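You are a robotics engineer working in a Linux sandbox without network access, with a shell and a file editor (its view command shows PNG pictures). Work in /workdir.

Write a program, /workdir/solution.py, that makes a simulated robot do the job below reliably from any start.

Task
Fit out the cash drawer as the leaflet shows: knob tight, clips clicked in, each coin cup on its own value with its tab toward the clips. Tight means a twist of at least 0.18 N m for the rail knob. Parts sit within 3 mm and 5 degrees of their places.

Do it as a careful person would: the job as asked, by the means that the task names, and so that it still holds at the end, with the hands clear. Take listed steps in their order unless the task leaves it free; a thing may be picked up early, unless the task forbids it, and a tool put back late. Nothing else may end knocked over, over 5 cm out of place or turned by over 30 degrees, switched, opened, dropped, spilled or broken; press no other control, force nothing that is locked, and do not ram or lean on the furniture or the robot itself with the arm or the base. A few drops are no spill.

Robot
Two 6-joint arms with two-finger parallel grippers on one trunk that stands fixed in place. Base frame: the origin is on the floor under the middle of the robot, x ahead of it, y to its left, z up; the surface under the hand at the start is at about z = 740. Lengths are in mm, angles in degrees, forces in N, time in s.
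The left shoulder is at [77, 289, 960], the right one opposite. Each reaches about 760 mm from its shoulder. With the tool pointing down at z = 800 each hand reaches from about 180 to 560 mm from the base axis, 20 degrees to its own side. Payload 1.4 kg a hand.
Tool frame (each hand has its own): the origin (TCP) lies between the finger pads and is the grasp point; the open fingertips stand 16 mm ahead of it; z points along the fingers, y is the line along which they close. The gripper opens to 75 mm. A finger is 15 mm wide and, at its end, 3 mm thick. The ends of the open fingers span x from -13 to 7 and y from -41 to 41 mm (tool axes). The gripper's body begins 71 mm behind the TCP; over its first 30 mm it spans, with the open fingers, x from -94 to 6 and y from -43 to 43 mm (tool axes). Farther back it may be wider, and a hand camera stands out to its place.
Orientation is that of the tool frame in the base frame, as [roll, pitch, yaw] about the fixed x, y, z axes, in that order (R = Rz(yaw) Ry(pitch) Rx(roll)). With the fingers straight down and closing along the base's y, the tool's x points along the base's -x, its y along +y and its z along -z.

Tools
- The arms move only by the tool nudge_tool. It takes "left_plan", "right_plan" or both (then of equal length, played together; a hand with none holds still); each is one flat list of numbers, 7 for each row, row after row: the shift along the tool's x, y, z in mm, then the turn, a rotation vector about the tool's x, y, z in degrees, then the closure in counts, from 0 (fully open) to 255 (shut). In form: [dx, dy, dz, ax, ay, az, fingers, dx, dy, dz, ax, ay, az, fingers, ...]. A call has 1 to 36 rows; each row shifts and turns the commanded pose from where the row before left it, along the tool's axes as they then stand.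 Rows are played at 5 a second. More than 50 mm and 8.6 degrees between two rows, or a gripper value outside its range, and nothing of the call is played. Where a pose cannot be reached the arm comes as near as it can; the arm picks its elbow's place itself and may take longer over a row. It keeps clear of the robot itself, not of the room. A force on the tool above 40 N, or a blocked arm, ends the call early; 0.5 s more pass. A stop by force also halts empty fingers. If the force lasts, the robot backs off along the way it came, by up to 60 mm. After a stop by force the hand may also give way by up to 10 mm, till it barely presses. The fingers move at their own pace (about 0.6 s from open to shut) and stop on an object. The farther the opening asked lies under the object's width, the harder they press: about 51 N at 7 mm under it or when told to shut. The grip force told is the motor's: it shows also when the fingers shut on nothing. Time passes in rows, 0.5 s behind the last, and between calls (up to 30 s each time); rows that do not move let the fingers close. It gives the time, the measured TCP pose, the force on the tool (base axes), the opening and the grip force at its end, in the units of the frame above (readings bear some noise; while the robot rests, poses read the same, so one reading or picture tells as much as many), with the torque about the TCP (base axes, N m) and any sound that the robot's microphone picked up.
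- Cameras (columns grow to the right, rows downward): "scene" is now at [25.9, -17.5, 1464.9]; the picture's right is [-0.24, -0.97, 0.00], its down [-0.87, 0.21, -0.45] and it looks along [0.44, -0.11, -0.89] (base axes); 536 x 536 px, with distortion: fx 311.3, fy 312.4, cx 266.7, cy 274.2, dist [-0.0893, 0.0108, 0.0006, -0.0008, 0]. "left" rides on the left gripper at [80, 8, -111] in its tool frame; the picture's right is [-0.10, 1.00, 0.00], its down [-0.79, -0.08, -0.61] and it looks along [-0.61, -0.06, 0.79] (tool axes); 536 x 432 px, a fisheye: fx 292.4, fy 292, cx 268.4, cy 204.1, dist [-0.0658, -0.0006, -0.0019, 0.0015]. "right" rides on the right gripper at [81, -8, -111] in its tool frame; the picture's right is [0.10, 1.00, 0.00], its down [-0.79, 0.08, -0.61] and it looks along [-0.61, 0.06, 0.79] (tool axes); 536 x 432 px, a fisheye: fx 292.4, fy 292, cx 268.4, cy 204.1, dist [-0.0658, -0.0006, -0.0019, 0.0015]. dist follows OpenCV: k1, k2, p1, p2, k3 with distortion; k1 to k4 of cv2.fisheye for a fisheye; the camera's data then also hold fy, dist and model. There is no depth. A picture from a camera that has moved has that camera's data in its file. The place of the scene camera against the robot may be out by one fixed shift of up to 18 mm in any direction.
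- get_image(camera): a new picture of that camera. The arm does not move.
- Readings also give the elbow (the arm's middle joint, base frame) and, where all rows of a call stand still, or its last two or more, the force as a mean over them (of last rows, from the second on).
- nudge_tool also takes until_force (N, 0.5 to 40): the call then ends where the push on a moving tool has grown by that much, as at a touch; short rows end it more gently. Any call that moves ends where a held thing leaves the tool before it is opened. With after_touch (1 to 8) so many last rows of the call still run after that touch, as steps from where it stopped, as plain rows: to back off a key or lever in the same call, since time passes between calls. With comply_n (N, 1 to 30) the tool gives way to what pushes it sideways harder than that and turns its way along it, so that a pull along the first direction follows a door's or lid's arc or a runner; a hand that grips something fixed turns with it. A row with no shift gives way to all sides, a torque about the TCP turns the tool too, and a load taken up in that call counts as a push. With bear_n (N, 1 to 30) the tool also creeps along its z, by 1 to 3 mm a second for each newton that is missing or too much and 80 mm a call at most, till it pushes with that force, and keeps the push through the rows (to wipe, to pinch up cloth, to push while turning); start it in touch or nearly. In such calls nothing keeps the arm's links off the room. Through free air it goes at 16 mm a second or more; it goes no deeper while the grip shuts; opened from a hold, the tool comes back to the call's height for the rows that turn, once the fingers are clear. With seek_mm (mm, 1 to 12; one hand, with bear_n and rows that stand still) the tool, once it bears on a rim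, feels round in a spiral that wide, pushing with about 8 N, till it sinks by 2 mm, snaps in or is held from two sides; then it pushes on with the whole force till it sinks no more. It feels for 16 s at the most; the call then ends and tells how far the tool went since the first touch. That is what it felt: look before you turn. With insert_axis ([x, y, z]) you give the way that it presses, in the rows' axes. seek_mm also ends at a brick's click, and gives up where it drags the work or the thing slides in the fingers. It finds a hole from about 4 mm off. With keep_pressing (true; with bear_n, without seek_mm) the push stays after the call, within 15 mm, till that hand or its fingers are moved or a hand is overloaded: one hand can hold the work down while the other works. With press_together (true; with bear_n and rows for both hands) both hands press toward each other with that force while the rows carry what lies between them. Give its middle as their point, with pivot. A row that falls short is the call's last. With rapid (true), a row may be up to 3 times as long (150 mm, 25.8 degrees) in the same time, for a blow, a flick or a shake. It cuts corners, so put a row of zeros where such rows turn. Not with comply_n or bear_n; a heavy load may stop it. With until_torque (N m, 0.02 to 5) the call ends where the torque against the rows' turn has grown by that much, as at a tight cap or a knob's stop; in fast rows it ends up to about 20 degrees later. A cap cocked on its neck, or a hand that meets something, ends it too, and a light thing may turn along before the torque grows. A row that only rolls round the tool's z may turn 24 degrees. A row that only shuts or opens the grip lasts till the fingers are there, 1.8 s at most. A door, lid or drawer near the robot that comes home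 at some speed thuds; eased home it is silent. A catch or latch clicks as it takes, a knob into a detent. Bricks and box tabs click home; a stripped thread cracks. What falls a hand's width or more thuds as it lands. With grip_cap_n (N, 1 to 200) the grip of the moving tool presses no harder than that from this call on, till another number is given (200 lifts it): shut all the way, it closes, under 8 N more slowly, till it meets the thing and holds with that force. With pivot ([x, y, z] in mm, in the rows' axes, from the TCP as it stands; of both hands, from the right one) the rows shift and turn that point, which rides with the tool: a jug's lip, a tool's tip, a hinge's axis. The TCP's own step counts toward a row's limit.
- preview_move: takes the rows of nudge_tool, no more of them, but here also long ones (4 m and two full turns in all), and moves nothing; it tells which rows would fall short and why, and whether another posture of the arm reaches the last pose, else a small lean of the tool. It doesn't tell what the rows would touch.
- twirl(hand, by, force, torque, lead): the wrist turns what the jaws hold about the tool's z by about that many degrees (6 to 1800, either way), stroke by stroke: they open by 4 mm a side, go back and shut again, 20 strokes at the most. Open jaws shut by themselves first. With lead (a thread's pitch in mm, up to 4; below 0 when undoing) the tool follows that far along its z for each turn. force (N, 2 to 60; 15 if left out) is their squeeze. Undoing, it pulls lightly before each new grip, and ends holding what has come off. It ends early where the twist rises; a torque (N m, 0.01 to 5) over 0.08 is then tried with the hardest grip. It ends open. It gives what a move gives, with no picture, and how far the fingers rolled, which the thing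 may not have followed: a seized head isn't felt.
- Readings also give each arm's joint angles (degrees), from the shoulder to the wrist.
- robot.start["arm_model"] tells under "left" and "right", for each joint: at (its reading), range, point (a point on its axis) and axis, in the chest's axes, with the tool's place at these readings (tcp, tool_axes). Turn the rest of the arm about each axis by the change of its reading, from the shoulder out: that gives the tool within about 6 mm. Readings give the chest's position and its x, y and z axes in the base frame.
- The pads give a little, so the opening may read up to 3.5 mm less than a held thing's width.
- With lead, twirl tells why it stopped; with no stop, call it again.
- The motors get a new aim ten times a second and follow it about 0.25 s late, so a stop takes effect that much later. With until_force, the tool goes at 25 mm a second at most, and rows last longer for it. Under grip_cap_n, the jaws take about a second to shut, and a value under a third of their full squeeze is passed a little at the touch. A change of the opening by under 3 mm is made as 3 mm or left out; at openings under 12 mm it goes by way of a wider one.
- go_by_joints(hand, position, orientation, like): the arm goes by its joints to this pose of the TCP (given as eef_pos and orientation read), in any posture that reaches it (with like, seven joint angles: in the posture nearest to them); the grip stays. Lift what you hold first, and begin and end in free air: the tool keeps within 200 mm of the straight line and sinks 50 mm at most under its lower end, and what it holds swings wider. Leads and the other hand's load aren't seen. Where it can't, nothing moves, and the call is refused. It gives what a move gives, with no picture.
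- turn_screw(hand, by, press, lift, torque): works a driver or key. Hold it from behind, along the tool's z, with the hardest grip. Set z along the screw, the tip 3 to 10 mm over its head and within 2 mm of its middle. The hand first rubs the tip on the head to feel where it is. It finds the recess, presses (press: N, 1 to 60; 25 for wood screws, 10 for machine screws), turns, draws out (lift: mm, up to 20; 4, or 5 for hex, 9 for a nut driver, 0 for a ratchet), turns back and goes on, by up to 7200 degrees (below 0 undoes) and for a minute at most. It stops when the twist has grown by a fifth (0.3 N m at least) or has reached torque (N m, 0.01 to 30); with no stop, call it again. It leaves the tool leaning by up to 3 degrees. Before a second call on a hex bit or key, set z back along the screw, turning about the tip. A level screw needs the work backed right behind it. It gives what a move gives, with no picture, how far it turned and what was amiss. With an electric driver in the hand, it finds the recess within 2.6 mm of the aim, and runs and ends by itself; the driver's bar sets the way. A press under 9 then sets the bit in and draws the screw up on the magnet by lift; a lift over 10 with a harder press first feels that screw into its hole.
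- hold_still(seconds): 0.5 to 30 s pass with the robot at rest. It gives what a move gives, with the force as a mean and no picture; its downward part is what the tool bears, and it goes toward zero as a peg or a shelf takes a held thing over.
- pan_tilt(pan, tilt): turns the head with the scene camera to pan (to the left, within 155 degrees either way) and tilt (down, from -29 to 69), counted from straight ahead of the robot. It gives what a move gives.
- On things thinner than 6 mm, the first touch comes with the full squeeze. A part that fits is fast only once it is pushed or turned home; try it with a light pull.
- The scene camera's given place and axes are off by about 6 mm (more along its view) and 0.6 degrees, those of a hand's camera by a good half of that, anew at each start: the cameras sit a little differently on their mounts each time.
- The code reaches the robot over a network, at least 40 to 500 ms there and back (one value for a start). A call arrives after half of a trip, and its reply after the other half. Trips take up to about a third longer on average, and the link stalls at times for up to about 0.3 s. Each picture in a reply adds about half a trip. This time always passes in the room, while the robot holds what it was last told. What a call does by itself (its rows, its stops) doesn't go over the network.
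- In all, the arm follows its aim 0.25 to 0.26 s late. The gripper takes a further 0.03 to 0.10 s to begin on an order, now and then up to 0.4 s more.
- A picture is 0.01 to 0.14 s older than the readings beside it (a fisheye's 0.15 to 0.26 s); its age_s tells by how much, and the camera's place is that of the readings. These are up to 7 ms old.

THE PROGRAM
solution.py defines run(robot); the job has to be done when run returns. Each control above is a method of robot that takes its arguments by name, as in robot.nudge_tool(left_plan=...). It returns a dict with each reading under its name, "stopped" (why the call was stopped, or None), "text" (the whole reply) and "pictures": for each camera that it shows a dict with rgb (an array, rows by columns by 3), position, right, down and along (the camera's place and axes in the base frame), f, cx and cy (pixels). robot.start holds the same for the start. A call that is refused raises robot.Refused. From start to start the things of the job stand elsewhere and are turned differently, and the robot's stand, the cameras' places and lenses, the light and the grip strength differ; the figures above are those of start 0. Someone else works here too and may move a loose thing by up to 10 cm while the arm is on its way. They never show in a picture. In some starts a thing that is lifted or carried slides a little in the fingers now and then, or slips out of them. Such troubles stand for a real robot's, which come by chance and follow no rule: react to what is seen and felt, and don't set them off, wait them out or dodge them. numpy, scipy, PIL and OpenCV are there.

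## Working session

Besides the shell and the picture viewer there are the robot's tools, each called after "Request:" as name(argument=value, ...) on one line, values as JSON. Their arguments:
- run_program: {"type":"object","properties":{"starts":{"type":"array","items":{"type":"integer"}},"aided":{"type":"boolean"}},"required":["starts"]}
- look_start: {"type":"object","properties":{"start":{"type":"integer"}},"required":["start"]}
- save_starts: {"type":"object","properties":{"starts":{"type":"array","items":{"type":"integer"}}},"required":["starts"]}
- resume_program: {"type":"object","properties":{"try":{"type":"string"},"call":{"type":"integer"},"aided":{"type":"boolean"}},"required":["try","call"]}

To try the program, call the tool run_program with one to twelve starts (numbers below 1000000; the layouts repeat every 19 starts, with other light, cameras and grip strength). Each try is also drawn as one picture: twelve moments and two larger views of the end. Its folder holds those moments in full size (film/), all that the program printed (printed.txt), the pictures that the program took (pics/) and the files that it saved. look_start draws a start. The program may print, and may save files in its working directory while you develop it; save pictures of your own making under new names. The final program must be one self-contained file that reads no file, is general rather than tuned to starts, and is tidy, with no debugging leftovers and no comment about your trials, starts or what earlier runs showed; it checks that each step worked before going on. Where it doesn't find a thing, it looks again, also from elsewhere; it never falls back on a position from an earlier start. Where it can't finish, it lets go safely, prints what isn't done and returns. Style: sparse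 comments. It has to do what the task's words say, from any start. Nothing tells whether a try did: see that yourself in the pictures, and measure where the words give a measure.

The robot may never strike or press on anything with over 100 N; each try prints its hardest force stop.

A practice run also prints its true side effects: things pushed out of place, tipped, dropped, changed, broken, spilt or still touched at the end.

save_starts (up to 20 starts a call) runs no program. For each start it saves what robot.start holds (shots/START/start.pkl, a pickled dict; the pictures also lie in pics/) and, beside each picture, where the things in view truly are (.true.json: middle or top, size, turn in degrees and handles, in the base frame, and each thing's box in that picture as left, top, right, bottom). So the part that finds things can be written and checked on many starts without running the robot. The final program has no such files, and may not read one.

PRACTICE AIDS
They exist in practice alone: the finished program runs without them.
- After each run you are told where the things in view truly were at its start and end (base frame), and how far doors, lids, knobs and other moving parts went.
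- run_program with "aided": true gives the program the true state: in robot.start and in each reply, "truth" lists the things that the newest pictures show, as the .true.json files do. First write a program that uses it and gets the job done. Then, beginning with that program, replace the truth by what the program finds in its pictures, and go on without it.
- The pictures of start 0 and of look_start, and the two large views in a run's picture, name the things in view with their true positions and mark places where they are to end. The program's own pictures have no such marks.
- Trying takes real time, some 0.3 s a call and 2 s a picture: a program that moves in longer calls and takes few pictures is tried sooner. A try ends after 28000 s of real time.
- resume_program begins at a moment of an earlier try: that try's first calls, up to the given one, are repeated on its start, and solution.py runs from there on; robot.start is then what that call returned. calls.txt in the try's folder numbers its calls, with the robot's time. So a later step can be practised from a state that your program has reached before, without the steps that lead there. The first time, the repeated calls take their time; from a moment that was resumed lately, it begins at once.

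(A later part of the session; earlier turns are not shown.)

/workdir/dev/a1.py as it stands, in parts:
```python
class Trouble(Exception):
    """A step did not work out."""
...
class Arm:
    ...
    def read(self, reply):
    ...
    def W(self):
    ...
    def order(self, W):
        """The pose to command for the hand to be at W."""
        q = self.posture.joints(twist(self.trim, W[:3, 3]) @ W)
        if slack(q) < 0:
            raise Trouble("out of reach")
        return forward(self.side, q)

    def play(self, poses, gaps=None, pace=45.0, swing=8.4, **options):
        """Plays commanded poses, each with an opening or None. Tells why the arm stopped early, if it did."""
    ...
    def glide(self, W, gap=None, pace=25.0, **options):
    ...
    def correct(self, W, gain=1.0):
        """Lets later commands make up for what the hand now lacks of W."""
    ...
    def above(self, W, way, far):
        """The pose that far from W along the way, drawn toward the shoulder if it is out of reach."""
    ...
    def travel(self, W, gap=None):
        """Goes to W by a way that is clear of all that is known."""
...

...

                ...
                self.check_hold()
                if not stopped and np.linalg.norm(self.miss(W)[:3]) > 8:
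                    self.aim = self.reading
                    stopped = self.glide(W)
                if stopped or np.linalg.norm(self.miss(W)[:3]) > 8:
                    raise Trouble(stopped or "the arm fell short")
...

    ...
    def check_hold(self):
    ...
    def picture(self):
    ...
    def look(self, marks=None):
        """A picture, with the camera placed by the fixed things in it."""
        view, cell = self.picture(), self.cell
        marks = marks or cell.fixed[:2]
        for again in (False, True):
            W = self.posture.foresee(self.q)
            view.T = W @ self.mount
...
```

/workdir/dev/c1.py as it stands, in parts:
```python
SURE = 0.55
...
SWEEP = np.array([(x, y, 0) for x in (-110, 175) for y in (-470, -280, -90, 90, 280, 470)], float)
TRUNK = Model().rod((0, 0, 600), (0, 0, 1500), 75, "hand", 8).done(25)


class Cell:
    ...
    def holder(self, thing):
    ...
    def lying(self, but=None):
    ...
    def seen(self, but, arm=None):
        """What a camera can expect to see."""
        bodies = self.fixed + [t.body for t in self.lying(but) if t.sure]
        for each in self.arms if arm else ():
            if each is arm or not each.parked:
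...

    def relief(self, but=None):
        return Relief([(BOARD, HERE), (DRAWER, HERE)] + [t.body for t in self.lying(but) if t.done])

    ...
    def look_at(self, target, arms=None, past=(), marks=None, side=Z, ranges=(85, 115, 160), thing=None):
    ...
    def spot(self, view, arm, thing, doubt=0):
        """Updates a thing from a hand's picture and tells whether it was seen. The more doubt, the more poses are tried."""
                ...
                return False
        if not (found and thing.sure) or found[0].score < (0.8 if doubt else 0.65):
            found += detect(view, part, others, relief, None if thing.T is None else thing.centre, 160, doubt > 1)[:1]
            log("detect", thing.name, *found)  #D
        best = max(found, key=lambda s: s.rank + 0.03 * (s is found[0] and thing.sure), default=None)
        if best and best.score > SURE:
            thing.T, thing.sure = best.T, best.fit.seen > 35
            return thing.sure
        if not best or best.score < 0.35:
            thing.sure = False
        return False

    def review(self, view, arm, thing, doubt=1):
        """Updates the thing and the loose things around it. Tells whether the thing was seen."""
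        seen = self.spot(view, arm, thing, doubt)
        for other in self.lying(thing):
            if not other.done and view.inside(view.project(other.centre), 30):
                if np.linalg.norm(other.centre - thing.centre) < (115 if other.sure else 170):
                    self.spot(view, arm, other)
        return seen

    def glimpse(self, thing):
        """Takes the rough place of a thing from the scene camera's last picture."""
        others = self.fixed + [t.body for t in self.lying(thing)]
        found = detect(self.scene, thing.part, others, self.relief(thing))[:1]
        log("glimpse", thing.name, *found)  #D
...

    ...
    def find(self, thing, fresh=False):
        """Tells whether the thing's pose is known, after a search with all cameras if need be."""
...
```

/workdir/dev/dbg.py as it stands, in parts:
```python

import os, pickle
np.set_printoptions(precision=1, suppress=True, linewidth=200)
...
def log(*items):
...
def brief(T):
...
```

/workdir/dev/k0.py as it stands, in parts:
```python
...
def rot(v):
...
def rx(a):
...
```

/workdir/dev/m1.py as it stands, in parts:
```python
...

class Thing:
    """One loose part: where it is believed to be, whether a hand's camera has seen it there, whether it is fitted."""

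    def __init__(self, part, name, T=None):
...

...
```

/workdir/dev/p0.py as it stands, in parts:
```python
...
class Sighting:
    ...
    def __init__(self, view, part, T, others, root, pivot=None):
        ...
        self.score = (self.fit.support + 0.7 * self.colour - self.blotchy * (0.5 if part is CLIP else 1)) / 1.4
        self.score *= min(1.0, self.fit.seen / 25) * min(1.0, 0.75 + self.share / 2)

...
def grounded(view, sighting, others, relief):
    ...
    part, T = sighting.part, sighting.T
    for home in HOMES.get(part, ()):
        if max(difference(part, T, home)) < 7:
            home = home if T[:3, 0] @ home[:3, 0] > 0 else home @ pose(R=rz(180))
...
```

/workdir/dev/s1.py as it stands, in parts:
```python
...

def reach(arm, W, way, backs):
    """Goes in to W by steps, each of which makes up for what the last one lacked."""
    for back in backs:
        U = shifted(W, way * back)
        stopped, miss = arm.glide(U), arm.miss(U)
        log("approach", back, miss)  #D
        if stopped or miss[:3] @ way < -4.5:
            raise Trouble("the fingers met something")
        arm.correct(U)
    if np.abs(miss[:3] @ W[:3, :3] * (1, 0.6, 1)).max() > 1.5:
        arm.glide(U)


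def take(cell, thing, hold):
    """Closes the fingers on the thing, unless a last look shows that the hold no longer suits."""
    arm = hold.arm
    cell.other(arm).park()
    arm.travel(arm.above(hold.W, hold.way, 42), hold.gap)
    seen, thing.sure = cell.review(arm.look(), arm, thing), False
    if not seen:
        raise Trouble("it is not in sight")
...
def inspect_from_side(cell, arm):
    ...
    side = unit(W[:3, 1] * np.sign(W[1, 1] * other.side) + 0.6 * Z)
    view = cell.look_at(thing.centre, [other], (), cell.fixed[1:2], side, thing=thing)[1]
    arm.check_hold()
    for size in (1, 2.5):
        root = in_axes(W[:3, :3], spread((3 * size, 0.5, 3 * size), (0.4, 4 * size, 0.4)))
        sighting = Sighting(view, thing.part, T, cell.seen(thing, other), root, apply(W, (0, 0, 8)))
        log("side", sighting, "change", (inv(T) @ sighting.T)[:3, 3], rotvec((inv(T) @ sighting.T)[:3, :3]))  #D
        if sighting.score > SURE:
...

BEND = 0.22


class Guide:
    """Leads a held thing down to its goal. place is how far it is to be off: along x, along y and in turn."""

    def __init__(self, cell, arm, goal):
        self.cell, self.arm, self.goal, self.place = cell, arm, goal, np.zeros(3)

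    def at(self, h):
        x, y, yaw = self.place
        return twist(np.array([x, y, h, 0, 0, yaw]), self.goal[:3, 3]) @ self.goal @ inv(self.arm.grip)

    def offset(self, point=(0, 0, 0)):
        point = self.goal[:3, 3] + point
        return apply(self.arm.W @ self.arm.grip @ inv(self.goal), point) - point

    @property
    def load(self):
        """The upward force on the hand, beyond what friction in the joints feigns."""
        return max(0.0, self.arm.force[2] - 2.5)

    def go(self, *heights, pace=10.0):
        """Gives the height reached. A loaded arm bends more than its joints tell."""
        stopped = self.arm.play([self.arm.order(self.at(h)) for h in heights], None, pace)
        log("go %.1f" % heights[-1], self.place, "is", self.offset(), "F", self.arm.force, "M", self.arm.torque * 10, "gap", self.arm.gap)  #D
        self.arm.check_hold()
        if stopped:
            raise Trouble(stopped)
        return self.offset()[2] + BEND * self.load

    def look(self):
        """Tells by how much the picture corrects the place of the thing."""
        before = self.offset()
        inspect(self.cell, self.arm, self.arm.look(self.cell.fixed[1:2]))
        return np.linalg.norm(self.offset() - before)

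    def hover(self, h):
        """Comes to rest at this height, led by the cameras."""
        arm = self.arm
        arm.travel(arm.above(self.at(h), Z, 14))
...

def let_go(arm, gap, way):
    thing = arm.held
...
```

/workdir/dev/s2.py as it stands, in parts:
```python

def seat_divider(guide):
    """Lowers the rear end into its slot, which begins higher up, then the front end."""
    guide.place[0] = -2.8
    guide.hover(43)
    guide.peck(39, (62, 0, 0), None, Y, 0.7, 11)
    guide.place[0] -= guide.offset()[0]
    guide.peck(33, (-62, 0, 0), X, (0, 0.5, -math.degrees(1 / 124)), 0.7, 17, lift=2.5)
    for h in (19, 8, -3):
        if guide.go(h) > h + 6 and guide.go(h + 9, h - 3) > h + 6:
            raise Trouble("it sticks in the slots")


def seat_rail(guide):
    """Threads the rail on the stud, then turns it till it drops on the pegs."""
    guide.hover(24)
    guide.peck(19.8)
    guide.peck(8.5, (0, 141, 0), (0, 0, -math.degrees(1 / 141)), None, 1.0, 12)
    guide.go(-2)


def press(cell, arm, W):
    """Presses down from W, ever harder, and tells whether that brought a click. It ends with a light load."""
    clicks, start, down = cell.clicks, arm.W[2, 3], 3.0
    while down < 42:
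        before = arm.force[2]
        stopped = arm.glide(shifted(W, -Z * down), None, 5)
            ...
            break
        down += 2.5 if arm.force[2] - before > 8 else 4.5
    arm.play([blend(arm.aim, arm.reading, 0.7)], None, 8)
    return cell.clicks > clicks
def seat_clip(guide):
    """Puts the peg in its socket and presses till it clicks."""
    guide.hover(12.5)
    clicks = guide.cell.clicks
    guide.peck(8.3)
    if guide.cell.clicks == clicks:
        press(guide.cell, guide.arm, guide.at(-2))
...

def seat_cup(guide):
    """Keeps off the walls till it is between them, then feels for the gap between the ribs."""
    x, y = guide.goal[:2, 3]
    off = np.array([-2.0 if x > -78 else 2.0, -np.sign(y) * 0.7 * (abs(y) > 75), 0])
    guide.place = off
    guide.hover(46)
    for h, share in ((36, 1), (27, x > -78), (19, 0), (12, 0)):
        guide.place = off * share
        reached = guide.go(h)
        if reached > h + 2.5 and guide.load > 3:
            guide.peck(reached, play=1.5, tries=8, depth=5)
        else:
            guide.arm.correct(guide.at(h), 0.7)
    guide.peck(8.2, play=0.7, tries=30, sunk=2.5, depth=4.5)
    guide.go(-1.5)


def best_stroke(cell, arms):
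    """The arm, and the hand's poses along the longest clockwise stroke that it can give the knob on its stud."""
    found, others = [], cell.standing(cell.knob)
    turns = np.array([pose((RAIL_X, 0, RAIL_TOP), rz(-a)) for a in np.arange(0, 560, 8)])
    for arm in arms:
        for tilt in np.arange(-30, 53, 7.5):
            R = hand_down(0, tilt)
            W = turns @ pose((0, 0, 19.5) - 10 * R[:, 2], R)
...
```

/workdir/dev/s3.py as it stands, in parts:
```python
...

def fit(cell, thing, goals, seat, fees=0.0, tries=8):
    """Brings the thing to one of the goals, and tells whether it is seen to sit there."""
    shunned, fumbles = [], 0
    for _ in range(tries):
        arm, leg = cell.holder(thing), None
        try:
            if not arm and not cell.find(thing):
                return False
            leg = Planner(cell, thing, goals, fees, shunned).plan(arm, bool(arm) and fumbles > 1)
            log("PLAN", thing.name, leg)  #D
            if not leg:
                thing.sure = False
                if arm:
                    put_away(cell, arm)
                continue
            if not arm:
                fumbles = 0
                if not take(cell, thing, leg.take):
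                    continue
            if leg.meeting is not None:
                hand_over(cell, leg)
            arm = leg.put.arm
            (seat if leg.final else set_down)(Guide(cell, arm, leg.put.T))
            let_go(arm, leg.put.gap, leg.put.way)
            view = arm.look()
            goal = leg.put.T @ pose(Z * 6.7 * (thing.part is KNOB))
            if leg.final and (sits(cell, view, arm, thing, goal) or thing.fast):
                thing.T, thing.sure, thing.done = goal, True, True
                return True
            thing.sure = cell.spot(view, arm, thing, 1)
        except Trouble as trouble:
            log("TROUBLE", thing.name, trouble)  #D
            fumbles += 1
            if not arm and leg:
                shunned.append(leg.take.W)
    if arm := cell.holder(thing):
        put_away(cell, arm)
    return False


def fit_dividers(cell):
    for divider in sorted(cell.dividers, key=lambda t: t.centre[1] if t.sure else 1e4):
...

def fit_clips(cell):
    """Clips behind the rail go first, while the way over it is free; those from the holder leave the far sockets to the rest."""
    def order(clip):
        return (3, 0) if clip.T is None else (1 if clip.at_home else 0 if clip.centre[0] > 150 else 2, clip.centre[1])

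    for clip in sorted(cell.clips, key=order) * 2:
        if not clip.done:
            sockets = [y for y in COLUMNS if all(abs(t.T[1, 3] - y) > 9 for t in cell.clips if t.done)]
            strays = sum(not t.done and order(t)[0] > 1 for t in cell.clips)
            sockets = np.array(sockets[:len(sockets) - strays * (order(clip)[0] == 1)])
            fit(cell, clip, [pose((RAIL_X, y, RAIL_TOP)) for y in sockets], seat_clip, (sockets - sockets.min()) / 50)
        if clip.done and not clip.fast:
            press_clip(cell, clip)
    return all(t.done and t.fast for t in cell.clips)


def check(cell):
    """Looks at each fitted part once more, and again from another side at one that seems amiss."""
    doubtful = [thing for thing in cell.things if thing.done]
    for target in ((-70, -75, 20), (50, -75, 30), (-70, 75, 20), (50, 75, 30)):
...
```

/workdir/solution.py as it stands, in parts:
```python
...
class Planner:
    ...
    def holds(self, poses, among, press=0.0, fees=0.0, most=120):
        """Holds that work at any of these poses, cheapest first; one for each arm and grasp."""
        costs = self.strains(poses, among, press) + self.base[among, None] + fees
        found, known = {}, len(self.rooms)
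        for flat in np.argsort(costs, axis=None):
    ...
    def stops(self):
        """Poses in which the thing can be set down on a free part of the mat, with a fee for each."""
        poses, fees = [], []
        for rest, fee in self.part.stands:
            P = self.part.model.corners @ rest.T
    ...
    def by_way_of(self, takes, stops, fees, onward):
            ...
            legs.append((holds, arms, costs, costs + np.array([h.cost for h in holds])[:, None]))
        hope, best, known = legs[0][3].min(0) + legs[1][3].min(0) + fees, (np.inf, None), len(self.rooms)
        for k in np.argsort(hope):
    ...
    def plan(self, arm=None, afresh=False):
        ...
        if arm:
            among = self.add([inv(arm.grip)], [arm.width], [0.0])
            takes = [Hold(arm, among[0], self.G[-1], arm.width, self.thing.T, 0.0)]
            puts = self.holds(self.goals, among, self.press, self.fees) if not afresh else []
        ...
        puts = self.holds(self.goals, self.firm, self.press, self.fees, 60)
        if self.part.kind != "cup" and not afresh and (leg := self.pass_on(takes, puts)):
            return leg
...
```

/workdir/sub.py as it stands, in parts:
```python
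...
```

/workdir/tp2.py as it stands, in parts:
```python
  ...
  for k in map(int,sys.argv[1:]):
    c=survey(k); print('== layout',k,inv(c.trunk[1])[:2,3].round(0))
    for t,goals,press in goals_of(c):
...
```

```bash
cd /workdir && cp -r dev dev_026 && python - <<'E'
from sub import *
# deck
sub('c1.py','''TRUNK = Model().rod((0, 0, 600), (0, 0, 1500), 75, "hand", 8).done(25)
''','''DECK = Model().box(-140, 158, -400, 400, 792, 855, "hand", False).done()
TRUNK = Model().rod((0, 0, 600), (0, 0, 1500), 75, "hand", 8).box(-148, 166, -408, 408, 784, 863, "hand").done(12)
''')
sub('c1.py','''        bodies = self.fixed + [t.body for t in self.lying(but) if t.sure]
''','''        bodies = self.fixed + [(DECK, self.trunk[1])] + [t.body for t in self.lying(but) if t.sure]
''')
sub('c1.py','''        others = self.fixed + [t.body for t in self.lying(thing)]
''','''        others = self.fixed + [(DECK, self.trunk[1])] + [t.body for t in self.lying(thing)]
''')
# identity, acceptance
between('c1.py','''        if not (found and thing.sure) or found[0].score''','''    def review''','''        if not (found and thing.sure) or found[0].score < (0.8 if doubt else 0.65):
            twins = [t.T for t in self.lying(thing) if t.part is part]
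            new = detect(view, part, others, relief, None if thing.T is None else thing.centre, 160, doubt > 1)
            found += [s for s in new if all(difference(part, s.T, T)[0] > 12 for T in twins)][:1]
            log("detect", thing.name, *found)  #D

        def stayed(sighting):
            return thing.sure and max(difference(part, sighting.T, thing.T)) < 6

        best = max(found, key=lambda s: s.rank + 0.07 * stayed(s), default=None)
        if best and best.score > SURE - 0.12 * stayed(best):
            thing.T, thing.sure = best.T, best.fit.seen > 35 or stayed(best)
            return thing.sure
        if not best or best.score < 0.35:
            thing.sure = False
        return False

''')
sub('p0.py','''        self.score *= min(1.0, self.fit.seen / 25)''','''        self.score -= 0.4 * max(0.0, 0.42 - self.fit.support)
        self.score *= min(1.0, self.fit.seen / 25)''')
# order, travel
sub('a1.py','''        q = self.posture.joints(twist(self.trim, W[:3, 3]) @ W)
        if slack(q) < 0:
            raise Trouble("out of reach")
        return forward(self.side, q)
''','''        for share in (1, 0.5, 0):
            q = self.posture.joints(twist(share * self.trim, W[:3, 3]) @ W)
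            if slack(q) > 0:
                return forward(self.side, q)
        raise Trouble("out of reach")
''')
sub('a1.py','''                if not stopped and np.linalg.norm(self.miss(W)[:3]) > 8:''','''                if not stopped and np.linalg.norm(self.miss(W)[:3]) > 14:''')
sub('a1.py','''                if stopped or np.linalg.norm(self.miss(W)[:3]) > 8:''','''                if stopped or np.linalg.norm(self.miss(W)[:3]) > 14:''')
sub('a1.py','''        """A picture, with the camera placed by the fixed things in it."""
        view, cell = self.picture(), self.cell
        marks = marks or cell.fixed[:2]
        for again in (False, True):
''','''        """A picture, with the camera placed by the marks in it: by default the board and the drawer."""
        view, cell = self.picture(), self.cell
        marks = cell.fixed[:2] if marks is None else marks
        for again in (False, True) if marks else ():
''')
# reach, take
between('s1.py','def reach(','def take(','''def reach(arm, W, way, backs):
    """Goes in to W by steps, each of which makes up for what the last one lacked."""
    for back in backs:
        U = shifted(W, way * back)
        for _ in range(3):
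            stopped, miss = arm.glide(U), arm.miss(U)
            log("approach", back, miss, arm.force)  #D
            lag = -miss[:3] @ way
            if stopped or lag > 10 or lag > 2.5 and arm.force[2] > 8:
                raise Trouble("the fingers met something")
            if np.abs(miss[:3] @ W[:3, :3] * (1, 0.6, 1)).max() < (1.5 if not back else 0):
                break
            arm.correct(U, 0.9 if back else 0.7)
            if back and np.abs(miss[:3]).max() < 3.5:
                break


''')
sub('s1.py','''    arm.travel(arm.above(hold.W, hold.way, 42), hold.gap)
    seen, thing.sure = cell.review(arm.look(), arm, thing), False
''','''    above = arm.above(hold.W, hold.way, 42)
    arm.travel(above, hold.gap)
    arm.correct(above, 0.6)
    view = arm.look()
    hidden = appearance(view, thing.part, thing.T, cell.seen(thing, arm))[2] < 0.3
    seen, thing.sure = hidden or cell.review(view, arm, thing), False
''')
sub('s1.py','''    view = cell.look_at(thing.centre, [other], (), cell.fixed[1:2], side, thing=thing)[1]
    arm.check_hold()
''','''    try:
        view = cell.look_at(thing.centre, [other], (), cell.fixed[1:2], side, thing=thing)[1]
    except Trouble:
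        return
    arm.check_hold()
''')
between('s1.py','BEND = 0.22','def let_go','''BEND = 0.22
SHIFT_X, SHIFT_Y, SHIFT_Z, ROLL, PITCH, YAW = np.eye(6)


class Guide:
    """Leads a held thing down to its goal. place is the shift and turn by which it is to be off the goal,
    point is the point of the thing, counted from the goal's origin, whose height is meant."""

    def __init__(self, cell, arm, goal):
        self.cell, self.arm, self.goal, self.place, self.point = cell, arm, goal, np.zeros(6), np.zeros(3)

    def at(self, h):
        h -= (rot(self.place[3:]) @ self.point)[2]
        return twist(self.place + h * SHIFT_Z, self.goal[:3, 3]) @ self.goal @ inv(self.arm.grip)

    def offset(self):
        point = self.goal[:3, 3] + self.point
        return apply(self.arm.W @ self.arm.grip @ inv(self.goal), point) - point

    @property
    def load(self):
        """The upward force on the hand, beyond what friction in the joints feigns."""
        return max(0.0, self.arm.force[2] - 2.5)

    def go(self, *heights, pace=10.0):
        """Gives the height reached. A loaded arm bends more than its joints tell."""
        stopped = self.arm.play([self.arm.order(self.at(h)) for h in heights], None, pace)
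        log("go %.1f" % heights[-1], self.place[[0, 1, 4, 5]], "is", self.offset(), "F", self.arm.force, "M", self.arm.torque * 10, "gap", self.arm.gap)  #D
        self.arm.check_hold()
        if stopped:
            raise Trouble(stopped)
        return self.offset()[2] + BEND * self.load

    def hover(self, h):
        """Comes to rest at this height, led by the cameras."""
        arm = self.arm
        arm.travel(arm.above(self.at(h), Z, 14))
        for rise in (7, 0):
            inspect(self.cell, arm, arm.look(self.cell.fixed[1:2]))
            if rise and arm.held.part is DIVIDER:
                inspect_from_side(self.cell, arm)
            self.go(h + rise)
            arm.correct(self.at(h + rise), 0.9 if rise else 0.6)

    def has_slid(self):
        before = self.offset()
        inspect(self.cell, self.arm, self.arm.look([]))
        return np.linalg.norm(self.offset() - before) > 1.2

    def peck(self, rim, along_x=SHIFT_X, along_y=SHIFT_Y, play=0.6, tries=30, sunk=2.8, lift=4.0, depth=6.0, broad=False):
        """Lowers the point on the rim of its hole, each time where the hole most likely is, till it sinks.

        along_x and along_y are the changes of place that move the point by a millimetre that way, or None.
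        Of a broad thing, the torque tells which side has met the rim."""
        arm, free = self.arm, np.array([along_x is not None, along_y is not None])
        moves = np.array([way for way in (along_x, along_y) if way is not None])
        spots = np.stack(np.meshgrid(*[np.arange(-4.5, 4.6, 0.25)] * len(moves)), -1).reshape(-1, len(moves))
        sight = (arm.W @ arm.mount)[:2, 2][free]
        prior = (1 + ((spots ** 2).sum(1) - 0.5 * (spots @ sight) ** 2) / 2.2) ** -2.0
        odds, aim = prior, np.zeros(len(moves))
        for count in range(1, tries + 1):
            h = self.go(rim + lift, rim + lift, rim - 1, rim - depth)
            if h > rim - sunk and self.load < 1.5:
                arm.trim[2] = max(-8, arm.trim[2] - 2)
                h = self.go(rim - depth - 1)
            if h < rim - sunk:
                return
            landed = self.offset()[:2][free]
            odds = odds * (1 - 0.9 * np.exp(-((spots - landed) ** 2).sum(1) / (2 * play ** 2)))
            if broad and self.load > 1.5:
                touch = arm.W[1, 3] - self.goal[1, 3] + 1000 * arm.torque[0] / arm.force[2]
                odds = odds * (1 - 0.55 * np.tanh(touch / 25) * np.tanh(2 * (spots[:, -1] - landed[-1])))
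            arm.trim[2] += min(2, max(0, self.load - 2.2 * depth) / 3)
            if count % 8 == 0:
                self.go(rim + lift)
                odds = prior if self.has_slid() else odds
            target = spots[odds.argmax()]
            self.place = self.place + (target - aim + 0.6 * np.clip(aim - landed, -3, 3)) @ moves
            aim = target
        raise Trouble("it does not go in")


def enter_socket(guide):
    guide.hover(12.5)
    guide.peck(8.3 + RAIL_TOP - guide.goal[2, 3])


def set_down(guide):
    if guide.goal[2, 3] > RAIL_TOP:
        enter_socket(guide)
    else:
        guide.hover(14)
        guide.go(4, -2.5)


''')
between('s2.py','def seat_divider','def press(','''def seat_divider(guide):
    """Dips the rear end into its slot and leans it on the ledge, then feels for the front slot and levels out."""
    guide.place, guide.point = -2.8 * SHIFT_X + 2.5 * PITCH, 62 * X
    guide.hover(43)
    guide.peck(38.7, None, SHIFT_Y, 0.7, 12)
    guide.place[0] += 3 - guide.offset()[0]
    guide.point = -62 * X
    guide.peck(32.6, None, 0.5 * SHIFT_Y - math.degrees(1 / 124) * YAW, 0.7, 12, lift=3, depth=5)
    guide.place[4], guide.point = 0, np.zeros(3)
    guide.place[0] -= 2
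    for h in (19, 8, -3):
        if guide.go(h) > h + 6 and guide.go(h + 9, h - 3) > h + 6:
            raise Trouble("it sticks in the slots")


def seat_rail(guide):
    """Threads the rail on the stud, then turns it till it drops on the pegs."""
    guide.hover(24)
    guide.peck(19.8)
    guide.point = 141 * Y
    guide.peck(8.5, -math.degrees(1 / 141) * YAW, None, 1.0, 12)
    guide.go(-2)


''')
sub('s2.py','''        down += 2.5 if arm.force[2] - before > 8 else 4.5
    arm.play([blend(arm.aim, arm.reading, 0.7)], None, 8)''','''        down += 2.5 if arm.force[2] - before > 8 or np.linalg.norm(arm.force) > 22 else 4.5
    arm.play([blend(arm.aim, arm.reading, 0.85)] * 2, None, 8)''')
sub('s2.py','''    guide.hover(12.5)
    clicks = guide.cell.clicks
    guide.peck(8.3)
''','''    clicks = guide.cell.clicks
    enter_socket(guide)
''')
between('s2.py','def seat_cup','def best_stroke','''def seat_cup(guide):
    """Keeps off the walls till it is between them, then slides down along them and feels for the gap between the ribs."""
    x, y = guide.goal[:2, 3]
    wall, side = (1 if x > -78 else -1) * SHIFT_X, np.sign(y) * (abs(y) > 75) * SHIFT_Y
    guide.place = off = -2 * wall - 0.7 * side
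    guide.hover(46)
    for h, share in ((36, 1), (27, x > -78), (19, 0)):
        guide.place = off * share
        reached = guide.go(h)
        if reached > h + 2.5 and guide.load > 3:
            guide.peck(reached, play=1.5, tries=8, depth=5)
        else:
            guide.arm.correct(guide.at(h), 0.7)
    guide.place = 4 * wall + 2 * side
    try:
        guide.peck(8.2, None, SHIFT_Y, 0.7, 10, sunk=2.5, depth=4.5, broad=True)
    except Trouble:
        guide.place = np.zeros(6)
        guide.peck(8.2, play=0.7, tries=20, sunk=2.5, depth=4.5, broad=True)
    guide.place[:2] -= 0.5 * (guide.place[:2] - guide.offset()[:2])
    guide.go(-1.5)


''')
# planner
sub('m1.py','''

class Thing:''','''SOCKETS = [pose((RAIL_X, y, RAIL_TOP + 1.5)) for y in COLUMNS]


class Thing:''')
sub('p0.py','''    for home in HOMES.get(part, ()):
        if max(difference(part, T, home)) < 7:''','''    for home in HOMES.get(part, []) + SOCKETS * (part is CLIP):
        if max(difference(part, T, home)) < 7:''')
sub('g0.py','''        costs = self.strains(poses, among, press) + self.base[among, None] + fees
        found, known''','''        if not len(poses):
            return []
        costs = self.strains(poses, among, press) + self.base[among, None] + fees
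        found, known''')
sub('g0.py','''        poses, fees = [], []
        for rest, fee in self.part.stands:''','''        poses, fees = HOMES[RAIL] * (self.part is RAIL), [0] * (self.part is RAIL)
        for rest, fee in self.part.stands:''')
sub('g0.py','''            among = self.add([inv(arm.grip)], [arm.width], [0.0])
            takes = [Hold(arm, among[0], self.G[-1], arm.width, self.thing.T, 0.0)]''','''            among = self.add([inv(arm.grip)], [arm.width + 2.5], [0.0])
            takes = [Hold(arm, among[0], self.G[-1], self.width[-1], self.thing.T, 0.0)]''')
sub('g0.py','''        if self.part.kind != "cup" and not afresh and (leg''','''        if self.part is CLIP and not afresh:
            taken = [t.T for t in self.cell.clips if t.T is not None]
            sockets = [T for T in SOCKETS if all(gap_between(T, U)[0] > 20 for U in taken)]
            if leg := self.by_way_of([h for h in takes if self.base[h.index] < 0.95], sockets, 0.0 * np.array(sockets)[..., 0, 0], puts):
                return leg
        if self.part.kind != "cup" and not afresh and (leg''')
between('s3.py','def fit(','def fit_dividers','''def fit(cell, thing, goals, seat, fees=0.0, tries=8):
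    """Brings the thing to one of the goals, and tells whether it is seen to sit there."""
    shunned, fumbles, blanks = [], 0, 0
    for _ in range(tries):
        arm, leg = cell.holder(thing), None
        try:
            if blanks > 1 or not arm and not cell.find(thing):
                break
            planner = Planner(cell, thing, goals, fees, shunned)
            leg = arm and fumbles in (2, 4) and planner.plan(arm, True) or planner.plan(arm)
            log("PLAN", thing.name, leg)  #D
            if not leg:
                thing.sure, blanks = False, blanks + (not arm)
                if arm:
                    put_away(cell, arm)
                continue
            if not arm:
                fumbles = 0
                if not take(cell, thing, leg.take):
                    continue
            if leg.meeting is not None:
                hand_over(cell, leg)
            arm = leg.put.arm
            (seat if leg.final else set_down)(Guide(cell, arm, leg.put.T))
            let_go(arm, leg.put.gap, leg.put.way)
            view = arm.look()
            goal = leg.put.T @ pose(Z * 6.7 * (thing.part is KNOB))
            if leg.final and (sits(cell, view, arm, thing, goal) or thing.fast):
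                thing.T, thing.sure, thing.done = goal, True, True
                return True
            thing.sure = cell.spot(view, arm, thing, 1)
        except Trouble as trouble:
            log("TROUBLE", thing.name, trouble)  #D
            fumbles += 1
            if not arm and leg:
                shunned.append(leg.take.W)
    if arm := cell.holder(thing):
        put_away(cell, arm)
    return False


''')
between('s3.py','def fit_clips','def check(','''def fit_clips(cell):
    """Clips behind the rail go first, while the way over it is free. Those from the holder go to the farthest socket first,
    so that a nearer one can serve as a stop, but they leave the farthest ones to clips that lie about."""
    def order(clip):
        return (3, 0) if clip.T is None else (1 if clip.at_home else 0 if clip.centre[0] > 150 else 2, clip.centre[1])

    for choosy in (True, False):
        for clip in sorted(cell.clips, key=order):
            if not clip.done:
                sockets = [y for y in COLUMNS if all(abs(t.T[1, 3] - y) > 9 for t in cell.clips if t.done)]
                if choosy and clip.at_home:
                    sockets = [sockets[-1 - sum(not t.done and order(t)[0] > 1 for t in cell.clips)]]
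                fit(cell, clip, [pose((RAIL_X, y, RAIL_TOP)) for y in sockets], seat_clip, np.array(sockets) / 50 + 3)
            if clip.done and not clip.fast:
                press_clip(cell, clip)
    return all(t.done and t.fast for t in cell.clips)


''')
sub('s3.py','''    except Trouble as trouble:
        print("%s: %s" % (step.__name__, trouble))
        log("TROUBLE", step.__name__, trouble)  #D
''','''    except Exception as trouble:
        print("%s: %s" % (step.__name__, trouble))
        log("TROUBLE", step.__name__, trouble, "" if isinstance(trouble, Trouble) else "CRASH " + traceback.format_exc())  #D
''')
sub('dbg.py','import os, pickle','import os, pickle, traceback')
E
grep -n "def clearance" -A22 dev/v0.py; grep -n "Guide\|guide.look\|\.look(" dev/s?.py dev/c1.py | cut -c1-150
```

```text
127:def clearance(bodies, others, upto=8.0):
128-    """About the least distance between two sets of bodies, at most upto; below 0 they overlap."""
129-    for model, T in bodies:
130-        middle = apply(T, model.middle)
131-        for other, U in others:
132-            local = (middle - U[:3, 3]) @ U[:3, :3]
133-            outside = np.maximum(np.maximum(other.lo - local, local - other.hi), 0)
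134-            if (outside ** 2).sum(1).min() < (model.radius + upto) ** 2:
135-                M = inv(U) @ T
136-                upto = other.distance(apply(M, model.points), upto)
137-                upto = model.distance(apply(inv(M), other.points), upto)
138-                if upto < -1:
139-                    return upto
140-    return upto
141-
142-
143-class Edges:
144-    """Sample points on the edges of some bodies that a view shows, with the change of colour expected there."""
145-
146-    def __init__(self, view, bodies, others, spacing=6.0, margin=4.0, most=900):
147-        eye, parts = view.T[:3, 3], []
148-        for index, (model, T) in enumerate(bodies):
149-            local = apply(inv(T), eye)
dev/s1.py:39:    view = arm.look()
dev/s1.py:73:            view = taker.look()
dev/s1.py:143:class Guide:
dev/s1.py:177:            inspect(self.cell, arm, arm.look(self.cell.fixed[1:2]))
dev/s1.py:185:        inspect(self.cell, self.arm, self.arm.look([]))
dev/s2.py:61:            arm.look()
dev/s2.py:124:    sighting = Sighting(arm.look(cell.fixed[1:2]), KNOB, T, cell.seen(knob, arm), spread((0.5, 0.5, 2.5), 0.5))
dev/s3.py:38:            (seat if leg.final else set_down)(Guide(cell, arm, leg.put.T))
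dev/s3.py:40:            view = arm.look()
dev/c1.py:136:        return arm, arm.look(marks)
```

```bash
cd /workdir && python - <<'E'
from sub import *
sub('s1.py','''    def offset(self):
        point = self.goal[:3, 3] + self.point
''','''    def offset(self, beyond=0):
        point = self.goal[:3, 3] + self.point + beyond
''')
sub('s1.py','''sunk=2.8, lift=4.0, depth=6.0, broad=False):''','''sunk=2.8, lift=4.0, depth=6.0, broad=False, beyond=0):''')
sub('s1.py','landed = self.offset()[:2][free]','landed = self.offset(beyond)[:2][free]')
sub('s2.py','''    guide.point = 141 * Y
    guide.peck(8.5, -math.degrees(1 / 141) * YAW, None, 1.0, 12)''','''    guide.peck(8.5, -math.degrees(1 / 141) * YAW, None, 1.0, 12, beyond=141 * Y)''')
sub('s3.py','''                sockets = [y for y in COLUMNS if all(abs(t.T[1, 3] - y) > 9 for t in cell.clips if t.done)]
                if choosy and clip.at_home:
                    sockets = [sockets[-1 - sum(not t.done and order(t)[0] > 1 for t in cell.clips)]]
                fit(cell, clip, [pose((RAIL_X, y, RAIL_TOP)) for y in sockets], seat_clip, np.array(sockets) / 50 + 3)
''','''                sockets = [T[1, 3] for T in cell.free_sockets(clip)]
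                if choosy and clip.at_home:
                    strays = sum(not t.done and order(t)[0] > 1 for t in cell.clips)
                    sockets = [sockets[max(0, len(sockets) - 1 - strays)]]
                fit(cell, clip, [pose((RAIL_X, y, RAIL_TOP)) for y in sockets], seat_clip, np.subtract(sockets, sockets[-1]) / 50)
''')
sub('g0.py','''            taken = [t.T for t in self.cell.clips if t.T is not None]
            sockets = [T for T in SOCKETS if all(gap_between(T, U)[0] > 20 for U in taken)]
            if leg := self.by_way_of([h for h in takes if self.base[h.index] < 0.95], sockets, 0.0 * np.array(sockets)[..., 0, 0], puts):
''','''            if leg := self.by_way_of([h for h in takes if self.base[h.index] < 0.95], self.cell.free_sockets(), 0.0, puts):
''')
sub('g0.py','''        hope, best, known = legs[0][3].min(0) + legs[1][3].min(0) + fees,''','''        fees = fees + np.zeros(len(stops))
        hope, best, known = legs[0][3].min(0) + legs[1][3].min(0) + fees,''')
sub('c1.py','''    def relief(self''','''    def free_sockets(self, but=None):
        return [T for T in SOCKETS if all(gap_between(T, t.T)[0] > 15 for t in self.lying(but) if t.part is CLIP)]

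    def relief(self''')
E
cat > tp3.py <<'E'
__name__='x'
exec(open('tp2.py').read())
def show(leg):
    if not leg: return 'NONE !!!!!!'
    s=desc(leg.take)+(' ROUGH' if leg.take.rough else '')+' -> '+desc(leg.put)
    return s+(' PASS' if leg.meeting is not None else '')+(' y%.0f'%leg.put.T[1,3] if leg.final else ' STOP %s up%s'%(leg.put.T[:3,3].round(0),leg.put.T[2,:3].round(1)))
def order(clip): return (1 if clip.at_home else 0 if clip.centre[0] > 150 else 2, clip.centre[1])
for k in map(int,sys.argv[1:]):
    c=survey(k); print('== layout',k,inv(c.trunk[1])[:2,3].round(0)); jobs=goals_of(c)
    jobs[5:9]=sorted(jobs[5:9],key=lambda j:order(j[0]))
    if k==4: c.cups['red'].T=c.cups['red'].T@pose((0,0,30),rx(180)); c.cups['red'].T[2,3]=0
    if k==12: c.knob.T=pose((218,145.5,11.8),rx(180))
    for t,goals,press in jobs:
        fees=0
        if t.part is CLIP:
            s=[T[1,3] for T in c.free_sockets(t)]
            if t.at_home: s=[s[max(0,len(s)-1-sum(not u.done and order(u)[0]>1 for u in c.clips))]]
            goals=[pose((RAIL_X,y,RAIL_TOP)) for y in s]; fees=np.subtract(s,s[-1])/50
        for n in range(4):
            t0=time.time(); P=Planner(c,t,goals,fees); leg=P.plan()
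            if n or not leg or not leg.final or leg.meeting is not None: print('  ',t.name,t.centre.round(0),'%.1fs'%(time.time()-t0),show(leg))
            if not leg: t.T=goals[-1]; break
            t.T=leg.put.T
            if leg.final: break
        t.done=True
E
(timeout 570 python tp3.py 0 1 2 3 4 5 6 7 8 9 > o1.txt 2>&1 &  timeout 570 python tp3.py 10 11 12 13 14 15 16 17 18 > o2.txt 2>&1; wait); cat o1.txt o2.txt | cut -c1-170
```

```text
Traceback (most recent call last):
  File "/workdir/tp3.py", line 2, in <module>
    exec(open('tp2.py').read())
    ~~~~^^^^^^^^^^^^^^^^^^^^^^^
  File "<string>", line 2, in <module>
  File "<string>", line 3, in <module>
  File "dev/c1.py", line 6, in <module>
    DECK = Model().box(-140, 158, -400, 400, 792, 855, "hand", False).done()
  File "dev/v0.py", line 72, in done
    along = self.along(np.repeat(np.arange(len(L)), counts), np.concatenate([np.arange(n) / max(n, 1) for n in counts]))
                                                             ~~~~~~~~~~~~~~^^^^^^^^^^^^^^^^^^^^^^^^^^^^^^^^^^^^^^^^^^^^
ValueError: need at least one array to concatenate
Traceback (most recent call last):
  File "/workdir/tp3.py", line 2, in <module>
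    exec(open('tp2.py').read())
    ~~~~^^^^^^^^^^^^^^^^^^^^^^^
  File "<string>", line 2, in <module>
  File "<string>", line 3, in <module>
  File "dev/c1.py", line 6, in <module>
    DECK = Model().box(-140, 158, -400, 400, 792, 855, "hand", False).done()
  File "dev/v0.py", line 72, in done
    along = self.along(np.repeat(np.arange(len(L)), counts), np.concatenate([np.arange(n) / max(n, 1) for n in counts]))
                                                             ~~~~~~~~~~~~~~^^^^^^^^^^^^^^^^^^^^^^^^^^^^^^^^^^^^^^^^^^^^
ValueError: need at least one array to concatenate
```

```bash
cd /workdir && sed -i 's/792, 855, "hand", False).done()/792, 855, "hand").done(50)/' dev/c1.py && (timeout 570 python tp3.py 0 1 2 3 4 5 6 7 8 9 > o1.txt 2>&1 &  timeout 570 python tp3.py 10 11 12 13 14 15 16 17 18 > o2.txt 2>&1; wait); cat o1.txt o2.txt | cut -c1-170
```

```text
== layout 0 [ 372. -139.]
   clip [104. 450.  -4.] 0.8s l c3.9 t57 at[-42.   7.  -5.] g18 -> r c0.3 t0 at[0. 0. 3.] g33 PASS y-112
   grey cup [ -41. -482.    9.] 2.6s r c1.1 t1 at[-14.  -0.  15.] g46 -> l c0.4 t8 at[21. -1. 39.] g20 PASS y38
== layout 1 [ 319. -131.]
== layout 2 [471.   4.]
   clip [158. 176.   5.] 7.6s l c3.2 t38 at[3. 2. 5.] g41 -> l c1.3 t53 at[3. 2. 5.] g41 STOP [-27. 348.  10.] up[ 0. -1. -0.]
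   clip [-63. 334.  10.] 1.9s l c1.4 t15 at[-77.   6. -39.] g26 -> r c0.9 t30 at[3. 0. 4.] g33 PASS y-112
   purple cup [ 147. -228.   26.] 2.1s r c1.0 t22 at[20. -0. 39.] g48 -> r c0.2 t23 at[20. -0. 39.] g48 STOP [-117. -226.    0.] up[0. 0. 1.]
   purple cup [-117. -226.   26.] 0.1s r c0.3 t0 at[21. -0. 35.] g20 -> r c0.2 t0 at[21. -0. 35.] g20 y-112
== layout 3 [419. -43.]
   clip [174. 184.   4.] 0.9s l c1.8 t30 at[-79.   2. -41.] g26 -> r c0.9 t30 at[3. 0. 4.] g33 PASS y-112
== layout 4 [413. -29.]
   clip [182.  41.   1.] 4.4s l c6.4 t40 at[-57.   0. -20.] g23 ROUGH -> l c0.8 t33 at[-57.   0. -20.] g23 STOP [ 57. 201.  10.] up[ 0. -1. -0.]
   clip [ 27. 226.  10.] 2.8s l c1.1 t1 at[-78.   6. -40.] g26 -> r c0.5 t15 at[2. 0. 3.] g33 PASS y-112
   clip [125. 198.   9.] 0.8s l c2.8 t24 at[-78.  -1. -40.] g19 -> r c1.0 t22 at[2. 0. 3.] g26 PASS y-38
== layout 5 [463.  14.]
   clip [182.  99.  -0.] 5.0s l c5.8 t28 at[ 2. -2.  7.] g47 ROUGH -> l c1.6 t51 at[ 2. -2.  7.] g47 STOP [-16. 408.  10.] up[ 0. -1. -0.]
   clip [ -9. 370.  10.] 3.7s l c1.2 t1 at[-78.   6. -40.] g26 -> r c0.9 t30 at[3. 0. 4.] g33 PASS y-112
   red cup [ 183. -378.   21.] 2.0s r c0.5 t36 at[21. -6. 38.] g20 -> r c1.3 t52 at[21. -6. 38.] g20 STOP [-81. 208.   0.] up[0. 0. 1.]
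   red cup [-81. 208.  26.] 0.2s l c0.8 t0 at[-22.  -0.  16.] g18 -> l c0.1 t0 at[-22.  -0.  16.] g18 y-38
== layout 6 [320. -25.]
   clip [136. 192.   8.] 1.4s l c1.1 t7 at[-79.   6. -41.] g26 -> r c0.3 t0 at[0. 0. 3.] g33 PASS y-112
   orange cup [ -25. -483.    9.] 1.8s r c2.1 t44 at[ 11. -34.  18.] g18 -> r c1.0 t45 at[ 11. -34.  18.] g18 STOP [  63. -226.    0.] up[0. 0. 1.]
   orange cup [  63. -226.   26.] 0.1s r c0.3 t0 at[21. -0. 35.] g20 -> r c0.1 t0 at[21. -0. 35.] g20 y112
== layout 7 [475. -34.]
   rail [ -0. 400.  13.] 2.7s l c0.6 t38 at[ 2. -0.  2.] g44 -> r c6.1 t38 at[46. -0.  6.] g45 PASS y0
   clip [100. 212.  33.] 0.6s l c0.8 t32 at[3. 0. 4.] g33 -> l c0.7 t30 at[3. 0. 4.] g33 STOP [114. 112.  55.] up[0. 0. 1.]
   clip [ 78. 112.  41.] 0.2s r c2.0 t53 at[1. 0. 8.] g33 -> r c1.2 t53 at[1. 0. 8.] g33 y-112
   yellow cup [ 138. -364.   25.] 1.4s r c0.4 t30 at[21. -4. 36.] g20 -> r c0.6 t30 at[21. -4. 36.] g20 STOP [  -9. -262.    0.] up[0. 0. 1.]
   yellow cup [  -9. -262.   26.] 0.1s r c0.3 t0 at[21. -0. 35.] g20 -> r c0.2 t0 at[21. -0. 35.] g20 y-38
== layout 8 [414. -97.]
   clip [177.  -5.   3.] 4.3s r c3.5 t16 at[-1. -0.  8.] g47 ROUGH -> r c0.4 t23 at[-1. -0.  8.] g47 STOP [-92. 260.  10.] up[ 0. -1. -0.]
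   clip [-99. 298.  10.] 1.7s l c1.2 t1 at[-78.   6. -40.] g26 -> r c0.4 t8 at[1. 0. 3.] g33 PASS y-112
   clip [ 33. 205.   9.] 1.7s l c1.2 t6 at[-78.   6. -40.] g26 -> r c0.8 t15 at[2. 0. 3.] g26 PASS y-38
   purple cup [ 180. -414.   18.] 1.5s r c0.3 t27 at[21. -6. 37.] g20 -> r c0.8 t45 at[21. -6. 37.] g20 STOP [ -45. -244.    0.] up[0. 0. 1.]
   purple cup [ -45. -244.   26.] 0.1s r c0.0 t0 at[21. -0. 35.] g20 -> r c0.3 t0 at[21. -0. 35.] g20 y-112
== layout 9 [ 417. -149.]
   clip [170.  31.   3.] 5.4s r c4.6 t28 at[1. 1. 7.] g43 ROUGH -> r c1.3 t27 at[1. 1. 7.] g43 STOP [ 57. 201.  10.] up[ 0. -1. -0.]
   clip [ 27. 226.  10.] 1.7s l c1.2 t1 at[-78.   6. -40.] g26 -> r c0.5 t15 at[2. 0. 3.] g33 PASS y-112
== layout 10 [428.  72.]
   clip [139. 179.   5.] 0.6s l c4.0 t44 at[-79.  -0. -40.] g19 -> r c0.8 t22 at[2. 0. 3.] g33 PASS y-112
   clip [-60. 186.  10.] 1.9s l c1.0 t1 at[-78.   6. -40.] g26 -> r c1.4 t38 at[4. 0. 4.] g26 PASS y-38
   clip [ 54. 235.  10.] 1.9s l c1.2 t9 at[-79.   6. -41.] g26 -> r c1.9 t53 at[5. 0. 5.] g26 PASS y38
== layout 11 [429.  10.]
   clip [-24. 191.  10.] 1.6s l c1.1 t1 at[-78.   6. -40.] g26 -> r c0.6 t15 at[2. 0. 3.] g33 PASS y-112
== layout 12 [379.  47.]
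   knob [218. 146.  -1.] 6.0s NONE !!!!!!
== layout 13 [363. -89.]
== layout 14 [427.  20.]
   clip [176. 211.   4.] 4.2s l c3.3 t22 at[3. 0. 5.] g46 ROUGH -> l c1.1 t49 at[3. 0. 5.] g46 STOP [ 15. 282.  10.] up[ 0. -1. -0.]
   clip [  9. 244.  10.] 2.0s l c1.3 t8 at[-79.   6. -41.] g26 -> r c0.5 t15 at[2. 0. 3.] g33 PASS y-112
== layout 15 [433.   6.]
   clip [ 97. 305.  10.] 2.1s l c2.2 t15 at[-78.   2. -40.] g19 -> r c0.7 t22 at[2. 0. 3.] g33 PASS y-112
== layout 16 [335. -49.]
== layout 17 [317. -40.]
   clip [ 17. 244.   9.] 1.9s l c1.1 t1 at[-78.   6. -40.] g26 -> r c0.3 t0 at[0. 0. 3.] g33 PASS y-112
== layout 18 [372. -46.]
```

```bash
cd /workdir && cat > t2.py <<'E'
__name__='x'
exec(open('tp2.py').read())
c=survey(12); c.knob.T=pose((218,145.5,11.8),rx(180))
jobs=goals_of(c)
for t,g,_ in jobs[:4]: t.T=g[0]; t.done=True
t,goals,_=jobs[4]
print(brief(c.fixed[2][1]))
P=Planner(c,t,goals)
takes=P.holds([t.T],P.exact); puts=P.holds(P.goals,P.firm,P.press,0,60); rough=P.holds([t.T],P.rough,most=60)
print(len(takes),len(puts),len(rough))
import collections
for L in (takes,puts,rough): print(collections.Counter((h.arm.name,round(h.width),round(np.degrees(np.arccos(-h.W[2,2])),-1)) for h in L))
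n=0
for take in takes:
    for put in puts:
        if take.arm is not put.arm:
            n+=1
print(n, P.pass_on(takes,puts))
stops,fees=P.stops(); print(len(stops), collections.Counter(fees))
cs=P.strains(stops,np.array([h.index for h in takes]),3)[0]; print(np.isfinite(cs).any(0).sum(), collections.Counter(fees[np.isfinite(cs).any(0)]))
cs=P.strains(stops,np.array([h.index for h in puts]),3); print(collections.Counter(fees[np.isfinite(cs).any((0,1))]))
E
python t2.py
```

```text
[278.17 -16.05 -14.  ] r[-0.    0.04 -5.21]
54 60 60
Counter({('left', 26, np.float64(10.0)): 12, ('left', 26, np.float64(20.0)): 10, ('left', 16, np.float64(10.0)): 6, ('left', 26, np.float64(30.0)): 5, ('left', 16, np.float64(20.0)): 5, ('left', 16, np.float64(30.0)): 5, ('left', 26, np.float64(40.0)): 4, ('left', 26, np.float64(0.0)): 2, ('left', 26, np.float64(50.0)): 2, ('left', 16, np.float64(0.0)): 1, ('left', 16, np.float64(40.0)): 1, ('left', 16, np.float64(50.0)): 1})
Counter({('right', 26, np.float64(20.0)): 24, ('left', 26, np.float64(10.0)): 20, ('left', 26, np.float64(20.0)): 16})
Counter({('left', 26, np.float64(20.0)): 35, ('left', 27, np.float64(20.0)): 9, ('left', 26, np.float64(30.0)): 7, ('left', 27, np.float64(0.0)): 7, ('left', 26, np.float64(0.0)): 2})
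1296 None
839 Counter({np.int64(0): 280, np.int64(3): 280, np.int64(2): 279})
224 Counter({np.int64(3): 224})
Counter({np.int64(0): 280})
```

```bash
cd /workdir && cat >> t2.py <<'E'
puts=P.holds(P.goals,P.firm,P.press,0,600)
C=collections.Counter(); ok=[]
for take in takes:
    if take.width>20: continue
    for put in puts:
        if take.arm is put.arm: continue
        angle = math.degrees(math.acos(np.clip(take.G[:3, 2] @ put.G[:3, 2], -1, 1)))
        span = np.linalg.norm(apply(take.G, 12 * Z) - apply(put.G, 12 * Z))
        if np.random.rand()<.1:
            a=apart(KNOB,take,put); m=P.meeting(take,put)[0] if a>0 else np.inf
            C[round(angle,-1),span>15,a>0,bool(np.isfinite(m))]+=1
            if np.isfinite(m): ok.append((m,a,angle,span,str(take),str(put)))
for k in sorted(C): print(k,C[k])
for o in sorted(ok)[:8]: print(o)
E
python t2.py | tail -n +10
```

```text
(100.0, np.False_, False, False) 2
(110.0, np.False_, False, False) 6
(110.0, np.False_, True, True) 2
(120.0, np.False_, False, False) 4
(120.0, np.False_, True, True) 16
(120.0, np.True_, False, False) 1
(120.0, np.True_, True, True) 3
(130.0, np.False_, False, False) 7
(130.0, np.False_, True, True) 31
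(130.0, np.True_, False, False) 3
(130.0, np.True_, True, True) 15
(140.0, np.False_, False, False) 10
(140.0, np.False_, True, True) 23
(140.0, np.True_, True, True) 17
(150.0, np.False_, False, False) 6
(150.0, np.False_, True, True) 34
(150.0, np.True_, False, False) 1
(150.0, np.True_, True, False) 2
(150.0, np.True_, True, True) 26
(160.0, np.False_, False, False) 18
(160.0, np.False_, True, True) 20
(160.0, np.True_, False, False) 3
(160.0, np.True_, True, False) 1
(160.0, np.True_, True, True) 12
(170.0, np.False_, False, False) 11
(170.0, np.False_, True, True) 1
(170.0, np.True_, False, False) 9
(170.0, np.True_, True, False) 2
(170.0, np.True_, True, True) 6
(180.0, np.False_, False, False) 1
(np.float64(1.6371554951902971), 8.648731231689453, 130.91278105824733, np.float64(14.155756681850521), '<left c1.70 tilt8 tip[ 0.23 -0.4   7.97] y[0.87 0.5  0.  ] gap32>', '<right c0.79 tilt45 tip[ 4.24 -0.   15.26] y[-0.  1.  0.] gap42>')
(np.float64(1.6881718442204512), 7.152167797088623, 138.15995380507357, np.float64(16.354346806297734), '<left c1.69 tilt15 tip[ 0.45 -0.78  7.88] y[0.87 0.5  0.  ] gap32>', '<right c0.65 tilt30 tip[ 1.45 -0.39 16.9 ] y[0.26 0.97 0.  ] gap42>')
(np.float64(1.77684267096743), 8.914629936218262, 138.3170783692181, np.float64(13.965199591465243), '<left c1.70 tilt8 tip[ 0.23 -0.4   7.97] y[0.87 0.5  0.  ] gap32>', '<right c0.55 tilt38 tip[ 3.65 -0.   14.74] y[-0.  1.  0.] gap42>')
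(np.float64(1.837316879750336), 10.082846641540527, 143.41972182754517, np.float64(13.790261703749566), '<left c1.69 tilt15 tip[ 0.45 -0.78  7.88] y[0.87 0.5  0.  ] gap32>', '<right c0.35 tilt30 tip[ 2.9   0.78 14.3 ] y[-0.26  0.97  0.  ] gap42>')
(np.float64(1.9072615527085948), 12.754596710205078, 127.76124390703504, np.float64(14.09216907768929), '<left c3.00 tilt30 tip[0.   1.75 7.53] y[1. 0. 0.] gap32>', '<right c0.79 tilt45 tip[ 4.24 -0.   15.26] y[-0.  1.  0.] gap42>')
(np.float64(1.9262750866681995), 9.26784896850586, 121.19701577468632, np.float64(13.542077567800215), '<left c3.57 tilt45 tip[0.   2.47 6.97] y[1. 0. 0.] gap32>', '<right c0.20 tilt22 tip[-1.99  1.15 13.96] y[-0.5  -0.87  0.  ] gap42>')
(np.float64(1.930534960064612), 9.194847106933594, 115.82320782236474, np.float64(13.675667662309346), '<left c3.57 tilt45 tip[0.   2.47 6.97] y[1. 0. 0.] gap32>', '<right c0.35 tilt30 tip[-2.6  1.5 14.3] y[-0.5  -0.87  0.  ] gap42>')
(np.float64(1.9353936031866845), 13.395430564880371, 146.77405779671236, np.float64(16.357144182637956), '<left c1.69 tilt15 tip[ 0.45 -0.78  7.88] y[0.87 0.5  0.  ] gap32>', '<right c0.65 tilt30 tip[ 1.3   0.75 16.9 ] y[-0.5   0.87  0.  ] gap42>')
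```

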